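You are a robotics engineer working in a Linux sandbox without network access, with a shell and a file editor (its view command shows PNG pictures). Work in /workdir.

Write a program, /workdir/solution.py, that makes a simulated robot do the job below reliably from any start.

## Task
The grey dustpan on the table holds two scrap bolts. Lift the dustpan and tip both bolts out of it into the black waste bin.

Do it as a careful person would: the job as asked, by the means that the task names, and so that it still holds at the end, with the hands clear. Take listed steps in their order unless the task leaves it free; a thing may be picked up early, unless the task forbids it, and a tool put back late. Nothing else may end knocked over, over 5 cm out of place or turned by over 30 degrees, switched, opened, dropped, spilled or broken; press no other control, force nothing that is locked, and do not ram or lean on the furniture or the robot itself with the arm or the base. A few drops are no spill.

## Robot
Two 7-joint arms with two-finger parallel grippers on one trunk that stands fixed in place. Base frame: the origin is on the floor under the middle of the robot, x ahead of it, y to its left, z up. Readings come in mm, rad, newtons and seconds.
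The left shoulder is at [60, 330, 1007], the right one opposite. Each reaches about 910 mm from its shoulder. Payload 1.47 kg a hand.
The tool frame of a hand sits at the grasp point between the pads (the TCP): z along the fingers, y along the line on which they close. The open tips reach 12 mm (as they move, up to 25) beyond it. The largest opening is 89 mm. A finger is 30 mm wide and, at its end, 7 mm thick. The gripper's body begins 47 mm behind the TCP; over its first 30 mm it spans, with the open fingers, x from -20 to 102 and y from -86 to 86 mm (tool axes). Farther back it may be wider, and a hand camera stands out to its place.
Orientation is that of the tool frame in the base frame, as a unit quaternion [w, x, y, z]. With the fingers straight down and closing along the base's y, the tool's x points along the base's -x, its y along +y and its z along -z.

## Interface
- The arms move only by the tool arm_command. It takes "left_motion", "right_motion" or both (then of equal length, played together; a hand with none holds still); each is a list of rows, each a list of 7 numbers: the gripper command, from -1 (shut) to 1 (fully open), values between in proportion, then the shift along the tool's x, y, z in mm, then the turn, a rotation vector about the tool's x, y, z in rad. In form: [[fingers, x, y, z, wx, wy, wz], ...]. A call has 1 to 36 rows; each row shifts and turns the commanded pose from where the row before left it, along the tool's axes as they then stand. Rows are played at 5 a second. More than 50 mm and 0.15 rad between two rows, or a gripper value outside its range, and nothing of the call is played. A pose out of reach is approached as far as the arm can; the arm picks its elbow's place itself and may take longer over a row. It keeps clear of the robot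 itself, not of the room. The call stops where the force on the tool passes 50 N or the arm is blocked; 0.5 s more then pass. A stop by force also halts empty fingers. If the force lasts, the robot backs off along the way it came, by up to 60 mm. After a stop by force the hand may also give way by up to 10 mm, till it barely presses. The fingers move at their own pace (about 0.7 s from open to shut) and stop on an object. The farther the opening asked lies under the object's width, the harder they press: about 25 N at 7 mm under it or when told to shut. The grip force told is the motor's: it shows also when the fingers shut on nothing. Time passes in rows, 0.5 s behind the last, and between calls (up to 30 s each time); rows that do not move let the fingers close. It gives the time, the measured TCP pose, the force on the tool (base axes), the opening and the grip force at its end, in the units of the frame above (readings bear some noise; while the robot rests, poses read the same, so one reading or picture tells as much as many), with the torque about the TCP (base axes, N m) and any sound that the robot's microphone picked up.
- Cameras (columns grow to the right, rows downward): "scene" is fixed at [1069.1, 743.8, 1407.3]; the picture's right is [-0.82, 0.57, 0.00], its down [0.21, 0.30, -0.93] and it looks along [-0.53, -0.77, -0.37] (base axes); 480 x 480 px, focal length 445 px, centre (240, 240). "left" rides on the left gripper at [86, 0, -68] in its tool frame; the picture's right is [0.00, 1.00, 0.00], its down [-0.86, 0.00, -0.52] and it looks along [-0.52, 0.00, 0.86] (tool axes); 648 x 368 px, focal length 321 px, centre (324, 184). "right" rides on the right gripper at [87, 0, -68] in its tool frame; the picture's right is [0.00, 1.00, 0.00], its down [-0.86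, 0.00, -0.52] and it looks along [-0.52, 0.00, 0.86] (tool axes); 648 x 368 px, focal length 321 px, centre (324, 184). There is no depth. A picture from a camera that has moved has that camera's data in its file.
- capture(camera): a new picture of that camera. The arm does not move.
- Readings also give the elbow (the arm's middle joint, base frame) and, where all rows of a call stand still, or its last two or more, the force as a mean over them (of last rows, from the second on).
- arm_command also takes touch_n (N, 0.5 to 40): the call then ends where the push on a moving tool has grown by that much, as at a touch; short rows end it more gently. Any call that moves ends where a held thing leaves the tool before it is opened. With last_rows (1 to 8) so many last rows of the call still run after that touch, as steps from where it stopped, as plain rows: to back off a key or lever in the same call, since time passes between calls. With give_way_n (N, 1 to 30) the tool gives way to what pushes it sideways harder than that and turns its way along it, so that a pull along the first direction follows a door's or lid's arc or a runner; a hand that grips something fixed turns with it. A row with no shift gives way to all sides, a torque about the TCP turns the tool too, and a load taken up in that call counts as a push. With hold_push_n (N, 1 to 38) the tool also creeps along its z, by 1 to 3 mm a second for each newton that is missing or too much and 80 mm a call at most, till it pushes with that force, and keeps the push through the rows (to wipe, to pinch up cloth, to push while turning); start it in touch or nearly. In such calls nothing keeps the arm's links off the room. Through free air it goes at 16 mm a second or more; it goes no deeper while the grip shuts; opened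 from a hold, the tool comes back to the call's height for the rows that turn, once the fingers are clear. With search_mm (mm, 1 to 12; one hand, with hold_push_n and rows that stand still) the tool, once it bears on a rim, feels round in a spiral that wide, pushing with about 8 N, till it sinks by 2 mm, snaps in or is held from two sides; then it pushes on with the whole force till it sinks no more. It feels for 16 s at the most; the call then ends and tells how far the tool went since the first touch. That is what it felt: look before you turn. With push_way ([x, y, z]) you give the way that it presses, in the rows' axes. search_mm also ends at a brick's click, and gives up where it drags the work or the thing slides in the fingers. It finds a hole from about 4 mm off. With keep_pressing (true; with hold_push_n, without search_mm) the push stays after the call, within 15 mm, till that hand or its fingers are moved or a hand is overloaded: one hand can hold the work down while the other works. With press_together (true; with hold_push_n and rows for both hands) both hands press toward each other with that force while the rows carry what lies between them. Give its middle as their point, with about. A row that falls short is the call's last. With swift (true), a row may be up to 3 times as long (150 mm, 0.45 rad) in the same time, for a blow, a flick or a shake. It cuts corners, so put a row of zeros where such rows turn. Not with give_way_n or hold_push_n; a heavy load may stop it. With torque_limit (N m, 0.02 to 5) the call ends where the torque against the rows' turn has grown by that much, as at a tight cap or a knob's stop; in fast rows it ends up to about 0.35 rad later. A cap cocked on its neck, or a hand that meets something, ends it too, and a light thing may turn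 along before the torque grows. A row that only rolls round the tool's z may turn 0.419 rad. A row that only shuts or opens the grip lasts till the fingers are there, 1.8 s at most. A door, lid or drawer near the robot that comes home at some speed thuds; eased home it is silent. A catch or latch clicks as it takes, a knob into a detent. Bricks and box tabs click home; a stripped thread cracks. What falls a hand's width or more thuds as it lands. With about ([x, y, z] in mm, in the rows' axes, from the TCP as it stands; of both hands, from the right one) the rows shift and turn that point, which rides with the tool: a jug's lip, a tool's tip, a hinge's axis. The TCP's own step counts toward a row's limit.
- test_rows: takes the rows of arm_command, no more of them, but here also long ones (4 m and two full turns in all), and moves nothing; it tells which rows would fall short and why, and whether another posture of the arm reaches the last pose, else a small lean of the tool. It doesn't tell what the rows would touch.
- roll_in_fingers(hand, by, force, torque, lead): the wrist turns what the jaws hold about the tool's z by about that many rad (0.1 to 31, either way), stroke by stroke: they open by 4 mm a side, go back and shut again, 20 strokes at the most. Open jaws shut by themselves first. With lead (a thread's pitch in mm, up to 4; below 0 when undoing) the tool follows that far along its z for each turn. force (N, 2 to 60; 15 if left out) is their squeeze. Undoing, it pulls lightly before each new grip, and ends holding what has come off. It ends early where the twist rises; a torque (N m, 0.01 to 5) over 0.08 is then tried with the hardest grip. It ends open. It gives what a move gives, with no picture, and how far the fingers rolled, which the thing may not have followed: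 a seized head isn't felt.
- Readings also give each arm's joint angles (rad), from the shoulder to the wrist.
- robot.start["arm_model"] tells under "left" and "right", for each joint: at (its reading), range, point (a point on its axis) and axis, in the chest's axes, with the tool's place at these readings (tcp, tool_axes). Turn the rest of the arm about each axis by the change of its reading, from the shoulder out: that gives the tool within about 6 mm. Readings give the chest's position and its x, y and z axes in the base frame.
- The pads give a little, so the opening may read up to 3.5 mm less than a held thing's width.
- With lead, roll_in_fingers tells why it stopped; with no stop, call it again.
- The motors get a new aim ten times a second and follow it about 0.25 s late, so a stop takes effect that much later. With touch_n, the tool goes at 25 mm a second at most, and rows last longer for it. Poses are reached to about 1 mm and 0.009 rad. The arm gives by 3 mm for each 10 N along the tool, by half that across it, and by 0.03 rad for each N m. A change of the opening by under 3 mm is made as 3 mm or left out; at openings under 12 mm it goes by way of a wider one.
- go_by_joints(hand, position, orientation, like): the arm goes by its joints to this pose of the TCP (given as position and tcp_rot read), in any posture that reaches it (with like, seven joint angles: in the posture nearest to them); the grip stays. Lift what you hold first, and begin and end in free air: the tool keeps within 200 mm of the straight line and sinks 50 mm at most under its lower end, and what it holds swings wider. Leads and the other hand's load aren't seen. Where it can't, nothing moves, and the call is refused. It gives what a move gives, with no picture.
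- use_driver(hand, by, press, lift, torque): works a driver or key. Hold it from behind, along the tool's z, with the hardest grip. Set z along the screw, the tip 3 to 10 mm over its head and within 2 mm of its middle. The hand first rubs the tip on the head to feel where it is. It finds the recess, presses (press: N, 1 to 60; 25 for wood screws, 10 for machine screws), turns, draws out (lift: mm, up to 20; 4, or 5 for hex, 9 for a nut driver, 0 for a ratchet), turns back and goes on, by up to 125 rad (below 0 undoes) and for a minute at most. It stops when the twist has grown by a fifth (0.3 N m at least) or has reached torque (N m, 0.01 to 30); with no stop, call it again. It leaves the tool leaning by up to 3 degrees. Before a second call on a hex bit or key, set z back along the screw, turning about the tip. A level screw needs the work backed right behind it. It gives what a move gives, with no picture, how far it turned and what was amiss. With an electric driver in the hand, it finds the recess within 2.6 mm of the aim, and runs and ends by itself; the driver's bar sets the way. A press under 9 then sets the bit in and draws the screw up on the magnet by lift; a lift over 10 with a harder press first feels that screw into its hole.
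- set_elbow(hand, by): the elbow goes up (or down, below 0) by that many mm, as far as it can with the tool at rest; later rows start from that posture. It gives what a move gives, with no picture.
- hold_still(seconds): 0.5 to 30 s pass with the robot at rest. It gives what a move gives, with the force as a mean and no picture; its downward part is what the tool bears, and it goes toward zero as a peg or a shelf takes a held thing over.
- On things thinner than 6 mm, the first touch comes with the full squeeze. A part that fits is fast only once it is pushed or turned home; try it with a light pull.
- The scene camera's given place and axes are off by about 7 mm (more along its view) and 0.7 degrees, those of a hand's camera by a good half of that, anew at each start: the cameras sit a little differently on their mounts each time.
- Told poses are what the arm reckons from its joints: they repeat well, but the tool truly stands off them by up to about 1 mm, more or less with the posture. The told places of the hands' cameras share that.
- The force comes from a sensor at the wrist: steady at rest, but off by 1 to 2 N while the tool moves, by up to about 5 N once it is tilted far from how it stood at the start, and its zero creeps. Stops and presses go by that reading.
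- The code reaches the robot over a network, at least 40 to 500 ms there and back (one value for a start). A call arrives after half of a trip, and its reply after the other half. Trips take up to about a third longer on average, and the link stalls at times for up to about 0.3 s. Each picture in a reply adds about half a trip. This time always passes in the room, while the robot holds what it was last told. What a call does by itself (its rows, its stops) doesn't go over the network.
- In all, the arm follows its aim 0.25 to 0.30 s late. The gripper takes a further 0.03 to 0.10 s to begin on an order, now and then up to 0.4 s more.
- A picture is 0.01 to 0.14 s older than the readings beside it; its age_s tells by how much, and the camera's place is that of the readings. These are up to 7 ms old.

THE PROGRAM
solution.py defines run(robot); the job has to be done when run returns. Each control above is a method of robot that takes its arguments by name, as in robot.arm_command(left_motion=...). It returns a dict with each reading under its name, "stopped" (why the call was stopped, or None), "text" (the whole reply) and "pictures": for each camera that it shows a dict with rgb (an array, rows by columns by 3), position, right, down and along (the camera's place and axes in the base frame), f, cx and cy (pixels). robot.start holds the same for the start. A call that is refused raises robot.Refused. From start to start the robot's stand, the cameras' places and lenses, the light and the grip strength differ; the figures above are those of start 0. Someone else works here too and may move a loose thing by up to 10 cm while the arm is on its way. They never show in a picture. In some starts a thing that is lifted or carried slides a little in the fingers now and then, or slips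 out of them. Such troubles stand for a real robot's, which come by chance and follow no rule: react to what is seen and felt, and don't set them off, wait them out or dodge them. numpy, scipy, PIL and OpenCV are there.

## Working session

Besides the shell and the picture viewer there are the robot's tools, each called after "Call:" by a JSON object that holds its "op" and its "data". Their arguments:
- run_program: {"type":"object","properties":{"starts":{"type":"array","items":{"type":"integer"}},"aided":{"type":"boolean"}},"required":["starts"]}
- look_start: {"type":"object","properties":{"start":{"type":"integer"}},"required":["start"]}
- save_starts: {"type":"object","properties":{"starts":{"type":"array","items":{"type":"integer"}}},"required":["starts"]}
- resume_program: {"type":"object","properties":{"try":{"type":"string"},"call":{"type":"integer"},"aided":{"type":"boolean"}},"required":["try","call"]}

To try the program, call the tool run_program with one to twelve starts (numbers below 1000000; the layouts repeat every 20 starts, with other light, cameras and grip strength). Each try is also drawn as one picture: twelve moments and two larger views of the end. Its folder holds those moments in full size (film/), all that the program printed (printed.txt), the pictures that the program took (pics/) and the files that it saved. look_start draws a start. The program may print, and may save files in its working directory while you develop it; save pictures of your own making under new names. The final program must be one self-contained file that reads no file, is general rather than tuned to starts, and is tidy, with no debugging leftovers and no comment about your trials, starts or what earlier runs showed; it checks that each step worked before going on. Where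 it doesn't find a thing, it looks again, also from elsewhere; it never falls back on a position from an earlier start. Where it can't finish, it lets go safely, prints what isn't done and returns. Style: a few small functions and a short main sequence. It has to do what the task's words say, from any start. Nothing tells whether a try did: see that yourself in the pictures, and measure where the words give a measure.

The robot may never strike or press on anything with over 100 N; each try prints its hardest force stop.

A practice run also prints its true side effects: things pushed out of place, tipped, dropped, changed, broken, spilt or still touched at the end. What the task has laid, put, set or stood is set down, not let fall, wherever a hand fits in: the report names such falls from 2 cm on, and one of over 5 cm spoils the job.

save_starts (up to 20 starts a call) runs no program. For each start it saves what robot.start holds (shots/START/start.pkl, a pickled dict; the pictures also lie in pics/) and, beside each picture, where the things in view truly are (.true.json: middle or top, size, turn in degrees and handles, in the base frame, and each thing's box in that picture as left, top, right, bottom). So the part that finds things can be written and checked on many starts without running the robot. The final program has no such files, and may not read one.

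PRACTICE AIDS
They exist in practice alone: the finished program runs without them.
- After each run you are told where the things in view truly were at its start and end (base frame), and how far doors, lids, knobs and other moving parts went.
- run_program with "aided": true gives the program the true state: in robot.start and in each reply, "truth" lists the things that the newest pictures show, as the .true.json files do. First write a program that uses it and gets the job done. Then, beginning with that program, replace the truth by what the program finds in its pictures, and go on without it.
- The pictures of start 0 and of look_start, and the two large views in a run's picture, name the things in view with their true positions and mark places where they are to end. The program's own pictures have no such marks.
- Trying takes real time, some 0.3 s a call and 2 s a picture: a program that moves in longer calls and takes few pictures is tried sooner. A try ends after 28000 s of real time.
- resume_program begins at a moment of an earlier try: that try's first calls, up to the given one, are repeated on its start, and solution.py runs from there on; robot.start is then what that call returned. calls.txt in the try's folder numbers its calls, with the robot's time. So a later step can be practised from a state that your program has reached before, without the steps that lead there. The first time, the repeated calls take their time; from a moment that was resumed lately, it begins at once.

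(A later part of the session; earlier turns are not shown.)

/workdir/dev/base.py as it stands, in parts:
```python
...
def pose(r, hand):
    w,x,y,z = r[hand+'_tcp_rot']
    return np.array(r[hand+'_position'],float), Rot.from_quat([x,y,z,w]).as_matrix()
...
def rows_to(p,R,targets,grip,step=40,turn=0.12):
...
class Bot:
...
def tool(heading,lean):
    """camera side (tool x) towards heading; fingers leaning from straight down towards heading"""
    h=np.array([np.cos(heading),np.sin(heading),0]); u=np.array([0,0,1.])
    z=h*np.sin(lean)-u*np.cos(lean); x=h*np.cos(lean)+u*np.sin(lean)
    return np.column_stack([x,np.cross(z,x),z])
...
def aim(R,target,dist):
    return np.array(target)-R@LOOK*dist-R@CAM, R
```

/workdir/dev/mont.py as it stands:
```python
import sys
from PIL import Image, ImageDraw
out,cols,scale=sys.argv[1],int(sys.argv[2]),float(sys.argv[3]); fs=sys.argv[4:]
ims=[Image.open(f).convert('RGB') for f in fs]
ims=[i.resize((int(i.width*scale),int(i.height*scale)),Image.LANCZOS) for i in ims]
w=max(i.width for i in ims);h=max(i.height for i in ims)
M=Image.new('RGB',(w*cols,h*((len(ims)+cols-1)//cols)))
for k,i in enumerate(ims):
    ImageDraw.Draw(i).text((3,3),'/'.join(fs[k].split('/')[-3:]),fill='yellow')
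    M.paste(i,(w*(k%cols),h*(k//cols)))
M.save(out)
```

```bash
cd /workdir; for s in 0 1 2; do echo == $s; grep -v "stops so far': '[0-9], the hardest at 50 N'}" runs/005_start$s/printed.txt | sed "s/('wast'[^)]*)//; s/ w .* q / q /; s/\.0,/,/g; s/\.0\]/]/g" | sed -n '15,42p' | cut -c1-210; done
```

```text
== 0
right t 25.9 at [ 555.5  185.8 1108.8] err [-118.   153.    -4.2] 0.336 F [0.2, 0.5, -2.9] T [-0.01, 0.43, 0] q [0.737, 0.44, -0.073, 1.311, 0.667, 0.92, -1.082] []
   EXTRA {'stops so far': '1, the hardest at 50 N', 'stopped in row 5 (right hand)': 'the force on the tool passed its limit at 50 N (the readings are from after the stop); the commanded pose is now the measure
   SEE  [('dust', [677, 197, 1105], -96, 2), , ('bolt', [723, 142, 1088], -92, 3), ('bolt', [663, 149, 1088], -90, 3)]
right t 33.1 at [ 648.8  -17.8 1186.2] err [-0.1  2.2  0.2] 0.004 F [-0.1, 0.1, -2.5] T [0.08, 0.43, -0.01] q [0.288, 0.14, -0.01, 1.799, 1.77, 0.88, -1.979] []
40
   SEE  [('dust', [767, -51, 1196], -115, 40), , ('bolt', [787, -128, 1119], -111, 40), ('bolt', [733, -103, 1119], -110, 40)]
right t 36.5 at [ 629.1  -63.4 1210. ] err [0.5 0.  0.1] 0.009 F [0, -0.1, -2.5] T [0.05, 0.44, 0.02] q [0.201, 0.086, -0.045, 1.995, 2.117, 1.213, -2.258] []
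60
   SEE  [('dust', [744, -103, 1226], -116, 60), , ('bolt', [776, -154, 1132], -110, 59), ('bolt', [722, -128, 1133], -108, 59)]
right t 39.1 at [ 617.4  -87.8 1215.8] err [-0.1 -0.5  0.5] 0.008 F [0.7, 0, -1.4] T [-0.04, 0.31, 0.1] q [0.161, 0.105, -0.061, 2.082, 2.244, 1.445, -2.358] []
70
   SEE  [('dust', [731, -130, 1235], -116, 71), , ('bolt', [658, -160, 780], 43, 172), ('bolt', [706, -146, 782], 33, 59)]
right t 41.2 at [ 611.2  -99.6 1216.1] err [-0.6 -0.1 -0.1] 0.007 F [0.6, -0.4, -1.5] T [-0.06, 0.31, 0.11] q [0.147, 0.117, -0.065, 2.122, 2.299, 1.545, -2.382] []
75
   SEE  [('dust', [725, -143, 1234], -118, 75), , ('bolt', [658, -160, 780], 43, 172), ('bolt', [706, -146, 782], 33, 59)]
right t 43.4 at [ 606.9 -111.3 1215.6] err [ 0.7  0.4 -0.4] 0.004 F [0.5, -0.2, -1.4] T [-0.04, 0.31, 0.08] q [0.131, 0.145, -0.066, 2.149, 2.344, 1.656, -2.419] []
80
   SEE  [('dust', [719, -157, 1236], -117, 80), , ('bolt', [658, -160, 780], 43, 172), ('bolt', [706, -146, 782], 33, 59)]
right t 45.5 at [ 600.5 -124.2 1214.1] err [ 0.  -0.4 -0.5] 0.004 F [0.7, -0.1, -1.4] T [-0.04, 0.28, 0.09] q [0.113, 0.178, -0.065, 2.173, 2.384, 1.777, -2.442] []
85
   SEE  [('dust', [712, -171, 1235], -118, 85), , ('bolt', [658, -160, 780], 43, 172), ('bolt', [706, -146, 782], 33, 59)]
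right t 47.8 at [ 594.7 -136.1 1212.1] err [-0.2 -0.3  0.1] 0.006 F [0.9, -0.2, -1.6] T [-0.02, 0.24, 0.12] q [0.099, 0.215, -0.058, 2.194, 2.431, 1.89, -2.454] []
90
   SEE  [('dust', [706, -184, 1233], 133, 90), , ('bolt', [658, -160, 780], 43, 172), ('bolt', [706, -146, 782], 33, 59)]
right t 50.4 at [ 584.4 -157.9 1203.6] err [0.3 1.  0.1] 0.005 F [1.2, -0.7, -1.7] T [-0.07, 0.19, 0.13] q [0.075, 0.314, -0.03, 2.208, 2.52, 2.115, -2.492] []
100
   SEE  [('dust', [693, -210, 1225], 67, 100), , ('bolt', [658, -160, 780], 43, 172), ('bolt', [706, -146, 782], 33, 59)]
   SEE  [('dust', [693, -210, 1225], 67, 100), , ('bolt', [706, -146, 782], 33, 59)]
== 1
   SEE  [('dust', [839, 3, 1122], -115, 1), , ('bolt', [853, -53, 1104], -114, 2), ('bolt', [797, -23, 1103], -114, 2)]
right t 30.4 at [ 699.8  -20.4 1186.4] err [ 0.9 -0.4  0.4] 0.004 F [-2.8, 2.2, -7.7] T [0.77, 0.01, -0.51] q [0.248, 0.304, -0.002, 1.595, 1.719, 0.899, -1.918] []
40
   SEE  [('dust', [818, -54, 1197], -115, 40), , ('bolt', [825, -126, 1120], -113, 39), ('bolt', [767, -99, 1120], -113, 39)]
right t 33.4 at [ 678.7  -63.2 1209.6] err [ 0.1  0.2 -0.3] 0.006 F [-3.4, 2.4, -8.1] T [0.88, 0.19, -0.56] q [0.127, 0.25, 0.016, 1.796, 2.096, 1.213, -2.218] []
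60
   SEE  [('dust', [795, -101, 1225], -116, 60), , ('bolt', [814, -146, 1131], -113, 60), ('bolt', [756, -118, 1132], -114, 60)]
right t 35.5 at [ 667.9  -87.6 1215.6] err [ 0.4 -0.3  0.3] 0.005 F [-3.7, 2.3, -7.8] T [0.84, 0.33, -0.57] q [0.079, 0.257, 0.021, 1.883, 2.227, 1.407, -2.323] []
70
   SEE  [('dust', [782, -129, 1234], -116, 70), , ('bolt', [809, -159, 1136], -112, 69), ('bolt', [751, -131, 1136], -112, 69)]
right t 37.2 at [ 662.   -99.4 1216.5] err [0.2 0.1 0.3] 0.005 F [-4.4, 2.4, -6.8] T [0.79, 0.35, -0.63] q [0.054, 0.274, 0.024, 1.915, 2.278, 1.513, -2.354] []
   EXTRA {'heard': 'thud'}
75
   SEE  [('dust', [776, -141, 1236], -116, 75), , ('bolt', [712, -206, 807], 163, 99), ('bolt', [745, -161, 854], 3, 60)]
right t 39.0 at [ 656.4 -111.6 1215.9] err [ 0.2  0.1 -0.1] 0.001 F [-4.4, 2, -6.8] T [0.72, 0.42, -0.56] q [0.035, 0.291, 0.031, 1.95, 2.33, 1.614, -2.386] []
80
   SEE  [('dust', [769, -156, 1236], -117, 80), , ('bolt', [684, -183, 783], -101, 60), ('bolt', [800, -182, 782], -154, 60)]
right t 40.7 at [ 650.1 -124.1 1214.3] err [-0.4 -0.3 -0.3] 0.004 F [-4.5, 1.7, -6.7] T [0.7, 0.49, -0.53] q [0.016, 0.318, 0.04, 1.979, 2.377, 1.719, -2.416] []
85
   SEE  [('dust', [762, -170, 1235], -120, 85), , ('bolt', [684, -183, 783], -101, 60), ('bolt', [800, -182, 782], -154, 60)]
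right t 42.4 at [ 644.4 -135.5 1212. ] err [-0.5  0.3  0. ] 0.008 F [-5.2, 1.6, -6.4] T [0.61, 0.65, -0.54] q [0.049, 0.356, -0.002, 1.997, 2.44, 1.845, -2.428] []
90
   SEE  [('dust', [756, -183, 1233], 129, 90), , ('bolt', [684, -183, 783], -101, 60), ('bolt', [800, -182, 782], -154, 60)]
right t 44.5 at [ 634.8 -158.9 1203.8] err [ 0.7 -0.   0.3] 0.007 F [-5.3, 1.2, -6.5] T [0.52, 0.78, -0.43] q [0.014, 0.438, 0.03, 2.007, 2.512, 2.039, -2.459] []
100
   SEE  [('dust', [745, -210, 1225], 67, 99), , ('bolt', [684, -183, 783], -101, 60), ('bolt', [800, -182, 782], -154, 60)]
   SEE  [('dust', [745, -210, 1225], 67, 99), , ('bolt', [684, -183, 783], -101, 60), ('bolt', [800, -182, 782], -154, 60)]
right t 49.9 at [ 722.1   33.7 1114.2] err [-1.4  0.9  1.2] 0.007 F [-1, 1.3, -4.8] T [0.26, 0.01, -0.13] q [0.506, 0.606, -0.216, 1.077, 0.798, 0.983, -1.061] []
== 2
   SEE  [('dust', [843, -49, 1106], -115, 3), , ('bolt', [854, -96, 1084], -114, 2), ('bolt', [800, -70, 1085], -115, 2)]
right t 27.7 at [ 699.6  -69.8 1186.1] err [0.7 0.2 0.1] 0.007 F [-0.1, 0.1, -3.3] T [0.18, 0.34, -0.06] q [0.208, 0.267, -0.072, 1.642, 1.698, 1.002, -1.913] []
40
   SEE  [('dust', [818, -103, 1194], -116, 42), , ('bolt', [821, -169, 1114], -115, 42), ('bolt', [767, -144, 1115], -116, 42)]
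right t 30.4 at [ 678.4 -113.7 1209.5] err [-0.2 -0.3 -0.4] 0.006 F [-0.1, 0.2, -3.3] T [0.15, 0.36, -0.08] q [0.089, 0.232, -0.061, 1.829, 2.047, 1.318, -2.185] []
60
   SEE  [('dust', [796, -150, 1219], -116, 65), , ('bolt', [813, -185, 1123], -115, 64), ('bolt', [759, -159, 1123], -116, 64)]
right t 32.4 at [ 668.  -137.4 1214.9] err [ 0.5 -0.1 -0.4] 0.003 F [0.3, 0.2, -3.1] T [0.1, 0.35, -0.05] q [0.042, 0.248, -0.056, 1.906, 2.178, 1.496, -2.269] []
70
   SEE  [('dust', [784, -176, 1226], -117, 74), , ('bolt', [809, -196, 1128], -117, 74), ('bolt', [754, -170, 1128], -118, 74)]
right t 34.0 at [ 661.7 -149.8 1217.1] err [-0.1 -0.3  0.9] 0.005 F [-0.2, 0.1, -2.6] T [0.11, 0.28, -0.1] q [0.017, 0.265, -0.051, 1.936, 2.232, 1.6, -2.297] []
   EXTRA {'heard': 'thud, thud'}
75
   SEE  [('dust', [778, -188, 1230], -118, 80), , ('bolt', [789, -182, 786], 96, 122), ('bolt', [713, -253, 790], -61, 126)]
right t 35.5 at [ 656.3 -161.3 1215.2] err [ 0.1  0.4 -0.8] 0.004 F [0.1, 0.2, -2.2] T [0.04, 0.28, -0.06] q [-0.002, 0.29, -0.044, 1.963, 2.281, 1.695, -2.327] []
80
   SEE  [('dust', [772, -201, 1229], -120, 84), , ('bolt', [738, -184, 781], 102, 119), ('bolt', [719, -248, 781], -71, 119)]
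right t 37.1 at [ 650.7 -174.2 1214.7] err [ 0.2 -0.4  0.1] 0.004 F [-0.3, 0.2, -2.3] T [0.06, 0.32, -0.09] q [-0.023, 0.319, -0.033, 1.986, 2.337, 1.798, -2.353] []
85
   SEE  [('dust', [766, -215, 1230], -167, 90), , ('bolt', [738, -184, 781], 102, 119), ('bolt', [719, -248, 781], -71, 119)]
right t 38.6 at [ 644.  -185.1 1212. ] err [-0.9  0.7  0. ] 0.004 F [-0.3, 0, -2.3] T [0.06, 0.33, -0.1] q [0.003, 0.351, -0.066, 2.009, 2.396, 1.906, -2.368] []
90
   SEE  [('dust', [758, -228, 1229], 69, 94), , ('bolt', [738, -184, 781], 102, 119), ('bolt', [719, -248, 781], -71, 119)]
right t 40.6 at [ 634.5 -208.7 1203.3] err [ 0.4  0.2 -0.2] 0.003 F [0.1, 0, -2.5] T [0.06, 0.26, -0.05] q [-0.035, 0.44, -0.028, 2.018, 2.487, 2.1, -2.386] []
100
   SEE  [('dust', [747, -254, 1220], 67, 104), , ('bolt', [738, -184, 781], 102, 119), ('bolt', [719, -248, 781], -71, 119)]
   SEE  [('dust', [748, -254, 1220], 67, 104), , ('bolt', [738, -184, 781], 102, 119), ('bolt', [719, -248, 781], -71, 119)]
right t 45.5 at [ 723.5  -17.3 1112.9] err [-0.  -0.1 -0.1] 0.003 F [-0.2, -0.1, -2] T [0.15, 0.23, -0.03] q [0.45, 0.534, -0.229, 1.18, 0.827, 1.009, -1.152] []
```

View /workdir/runs/005_start0/film.png

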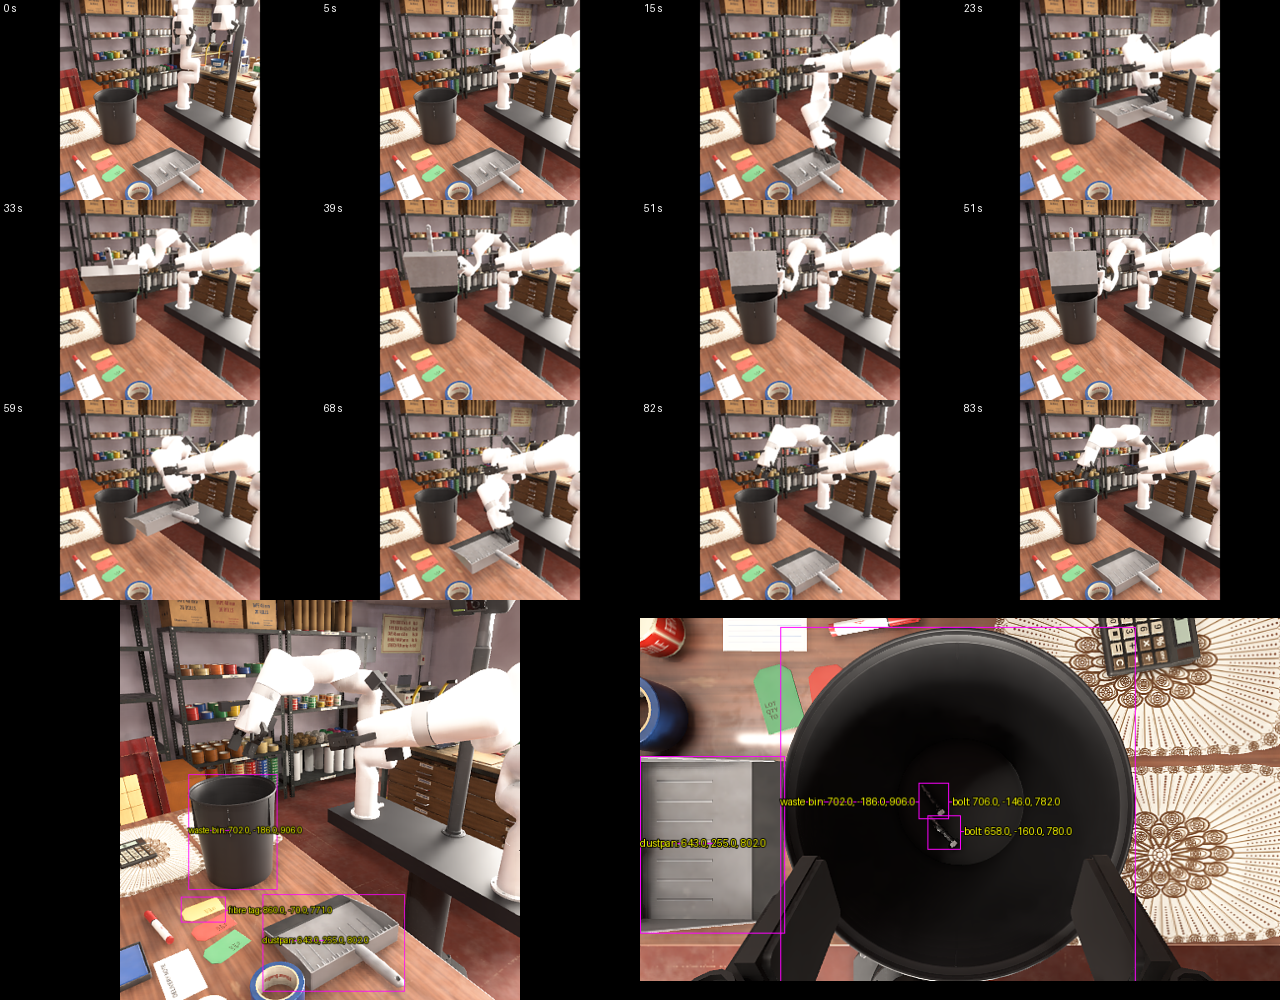

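```bash
cd /workdir; for s in 1 2; do echo == $s; sed "s/('wast'[^)]*)//; s/ q .*//; s/\.0,/,/g; s/\.0\]/]/g" runs/005_start$s/printed.txt | sed -n '7,15p' | cut -c1-210; done; python3 dev/mont.py view/m.png 3 0.75 $(ls runs/005_start2/pics/*_right.png | sed -n '3,6p') $(ls runs/005_start2/pics/*_left.png | sed -n '3p;7p')
```

```text
== 1
right t 14.2 at [568.8 236.  805.9] err [-0.2 -0.5 -0.1] 0.008 F [-1.7, 1.5, -2.7] T [0.15, -0.19, -0.16] w 35.6 0.1
   SEE  [('dust', [690, 258, 802], -90, 0), , ('bolt', [720, 220, 782], -90, 0), ('bolt', [660, 220, 782], -90, 0)]
right t 17.0 at [569.2 236.9 806.1] err [0.2 0.4 0.1] 0.003 F [-2.5, 0.9, -1.1] T [0.14, -0.14, -0.14] w 2.6 25.4
right t 18.7 at [568.2 237.1 835.3] err [-0.8  0.6 -0.7] 0.004 F [-1.3, 1.2, -5.8] T [0.2, 0.25, -0.13] w 3.3 25.1
   SEE  [('dust', [690, 260, 829], -90, 1), , ('bolt', [720, 221, 810], -90, 1), ('bolt', [660, 221, 811], -90, 1)]
right t 22.2 at [ 571.5  235.3 1109.7] err [ 2.5 -1.2 -6.3] 0.026 F [0.1, -0.8, -16] T [1.33, 0.31, 0.01] w 3.3 25.2
   SEE  [('dust', [692, 258, 1104], -90, 2), , ('bolt', [722, 221, 1084], -90, 1), ('bolt', [662, 220, 1084], -90, 1)]
right t 25.9 at [ 720.    33.7 1125.5] err [-3.5  0.9 12.5] 0.027 F [-0.7, 1.5, -5.7] T [0.3, 0.14, -0.12] w 3.3 24.9
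   SEE  [('dust', [839, 3, 1122], -115, 1), , ('bolt', [853, -53, 1104], -114, 2), ('bolt', [797, -23, 1103], -114, 2)]
== 2
right t 13.3 at [569.3 186.2 806.4] err [ 0.3 -0.3  0.4] 0.004 F [0.1, -0.5, 0.4] T [0.02, -0.01, 0] w 35.6 0.0
   SEE  [('dust', [690, 208, 802], -90, 0), , ('bolt', [720, 170, 782], -90, 0), ('bolt', [660, 170, 782], -90, 0)]
right t 15.1 at [568.3 186.7 806.5] err [-0.7  0.2  0.5] 0.004 F [0.7, -0.1, 0.1] T [0.22, -0.06, 0] w 2.6 25.1
right t 16.7 at [568.6 186.4 836.5] err [-0.4 -0.1  0.5] 0.003 F [0.3, 0, -3.5] T [0.06, 0.41, 0.02] w 3.3 25.8
   SEE  [('dust', [690, 208, 830], -90, 1), , ('bolt', [720, 170, 810], -89, 1), ('bolt', [660, 170, 811], -90, 1)]
right t 20.0 at [ 570.   186.5 1115.2] err [ 1.   0.  -0.8] 0.004 F [-0.1, -0.1, -3] T [0.04, 0.37, -0.03] w 3.3 25.8
   SEE  [('dust', [691, 208, 1106], -90, 3), , ('bolt', [721, 171, 1085], -89, 2), ('bolt', [661, 171, 1086], -90, 2)]
right t 23.3 at [ 723.4  -17.1 1114.6] err [-0.1  0.1  1.6] 0.003 F [0, 0.1, -3.5] T [0.23, 0.33, -0.03] w 3.3 24.9
   SEE  [('dust', [843, -49, 1106], -115, 3), , ('bolt', [854, -96, 1084], -114, 2), ('bolt', [800, -70, 1085], -115, 2)]
```

View /workdir/view/m.png

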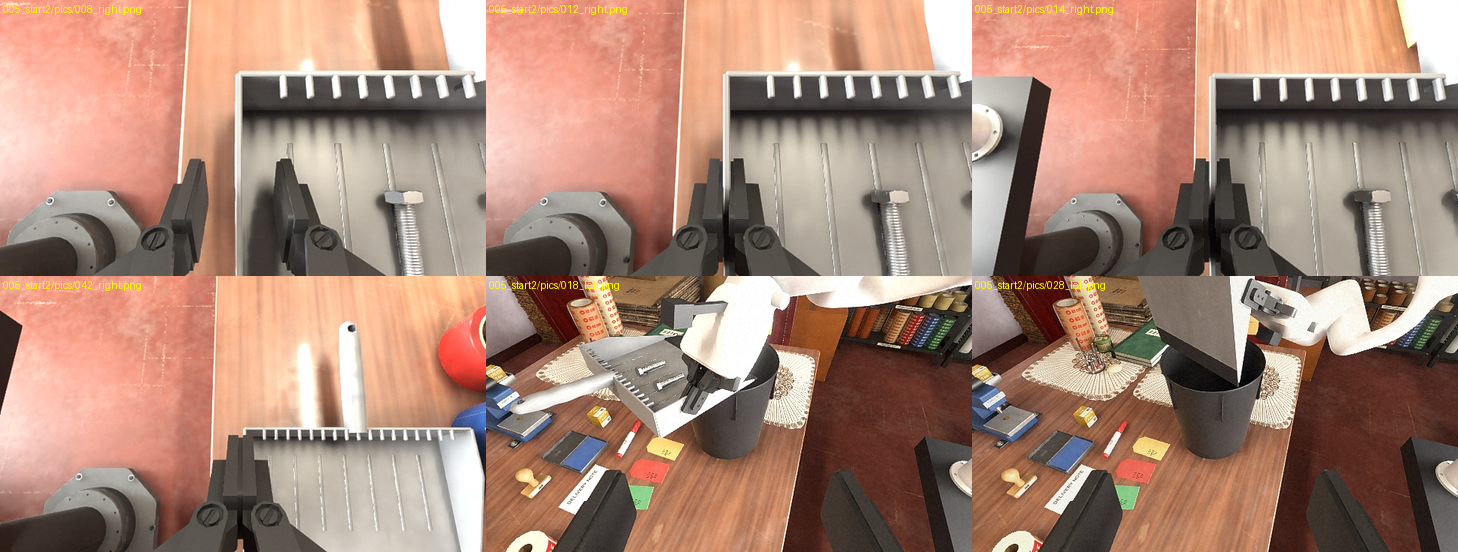

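```bash
cd /workdir; cat > dev/e5.py <<'E'
D=np.radians
def run(robot):
    b=Bot(robot)
    T={t['name']:t for t in robot.start['truth']}
    LEAN,DIST,H=D(45),150,33
    G=tool(np.pi,LEAN); g=np.array([-DIST,-121,H])
    def hand(lip,yaw,tilt=0):
        R=Rot.from_euler('ZY',[yaw,tilt]).as_matrix(); return lip+R@g, R@G
    def log(tag,r):
        T.update({t['name']:t for t in r['truth']})
        p,R=pose(b.r,'right'); Rp=R@G.T
        rel=Rp.T@(np.array(T['dustpan']['centre'])-p)+g-[-171.5,0,32]
        print(tag,b.r['t'],'w',b.r['right_grip_width'],'rel',rel.round(0),'tilt',T['dustpan']['tilt'],'pan',T['dustpan']['centre'],T['dustpan']['yaw'],'bin',T['waste bin']['centre'][:2],[t['centre'] for t in r['truth'] if t['name']=='bolt'],b.r.get('heard',''),b.r['stopped'] or '')
    def move(tag,targets,hand='right',grip=None,step=40,turn=.12,still=0):
        if grip is not None: b.grip[hand]=grip
        rows=rows_to(*pose(b.r,hand),targets,b.grip[hand],step,turn)+[[b.grip[hand],0,0,0,0,0,0]]*still
        for i in range(0,len(rows),36):
            b.r=robot.arm_command(**{hand+'_motion':rows[i:i+36]}); log(tag,b.r)
            if b.r['stopped']: raise SystemExit
    def see(cam): log('see '+cam,robot.capture(camera=cam))
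    def pan():
        c=np.array(T['dustpan']['centre']); yaw=D(T['dustpan']['yaw'])
        return np.array([c[0],c[1],770])+171.5*np.array([np.cos(yaw),np.sin(yaw),0]), yaw
    try:
        move('park',[(np.array([480,600,1250.]),tool(D(-75),D(75)))],'left'); see('left')
        lip,yaw=pan(); p,R=hand(lip,yaw)
        move('high',[(p+[60,-30,300],R)],grip=-0.2); see('right'); see('scene')
        for i in range(3):
            lip,yaw=pan(); p,R=hand(lip,yaw)
            move('pre',[(p+[0,0,70],R)]); see('scene')
            if np.linalg.norm(pan()[0]-lip)<3: break
        move('down',[(p,R)],step=15,still=1)
        move('shut',[(p,R)],grip=-1,still=3)
        for z in (30,120,220,310): move('lift',[hand(lip+[0,0,z],yaw)],step=25)
        see('scene')
        psi=D(-115); u=np.array([np.cos(psi),np.sin(psi),0])
        for i in range(3):
            bn=np.array(T['waste bin']['centre']); lip2=np.array([bn[0],bn[1],1042+25])-u*35
            move('over',[hand(lip2+[0,0,15],psi)],step=25,turn=.08); see('scene')
            if np.linalg.norm(T['waste bin']['centre']-bn)<3: break
        see('left')
        t0=0
        for t in (30,60,90):
            move('tip',[hand(lip2,psi,D(k)) for k in range(t0+5,t+1,5)],step=25,turn=.09); t0=t
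        move('back',[hand(lip2+[0,0,15],psi,D(k)) for k in (80,60,40,20,0)],step=30,turn=.12)
        move('home',[hand(lip+[0,0,310],yaw)]); move('home',[hand(lip+[0,0,150],yaw)]); move('home',[hand(lip+[0,0,40],yaw)]); see('right')
        move('set',[hand(lip+[0,0,3],yaw)],step=8)
        move('open',[hand(lip+[0,0,3],yaw)],grip=-0.2,still=3)
        move('up',[(p+[0,0,70],R),(p+[-30,-60,330],R)])
        move('look',[aim(tool(D(0),D(31)),[bn[0],bn[1],800],450)],grip=1); see('right')
    except SystemExit:
        robot.hold_still(seconds=1); see('right'); see('left'); see('scene')
E
cat dev/base.py dev/e5.py > solution.py
```

```text
(no output)
```

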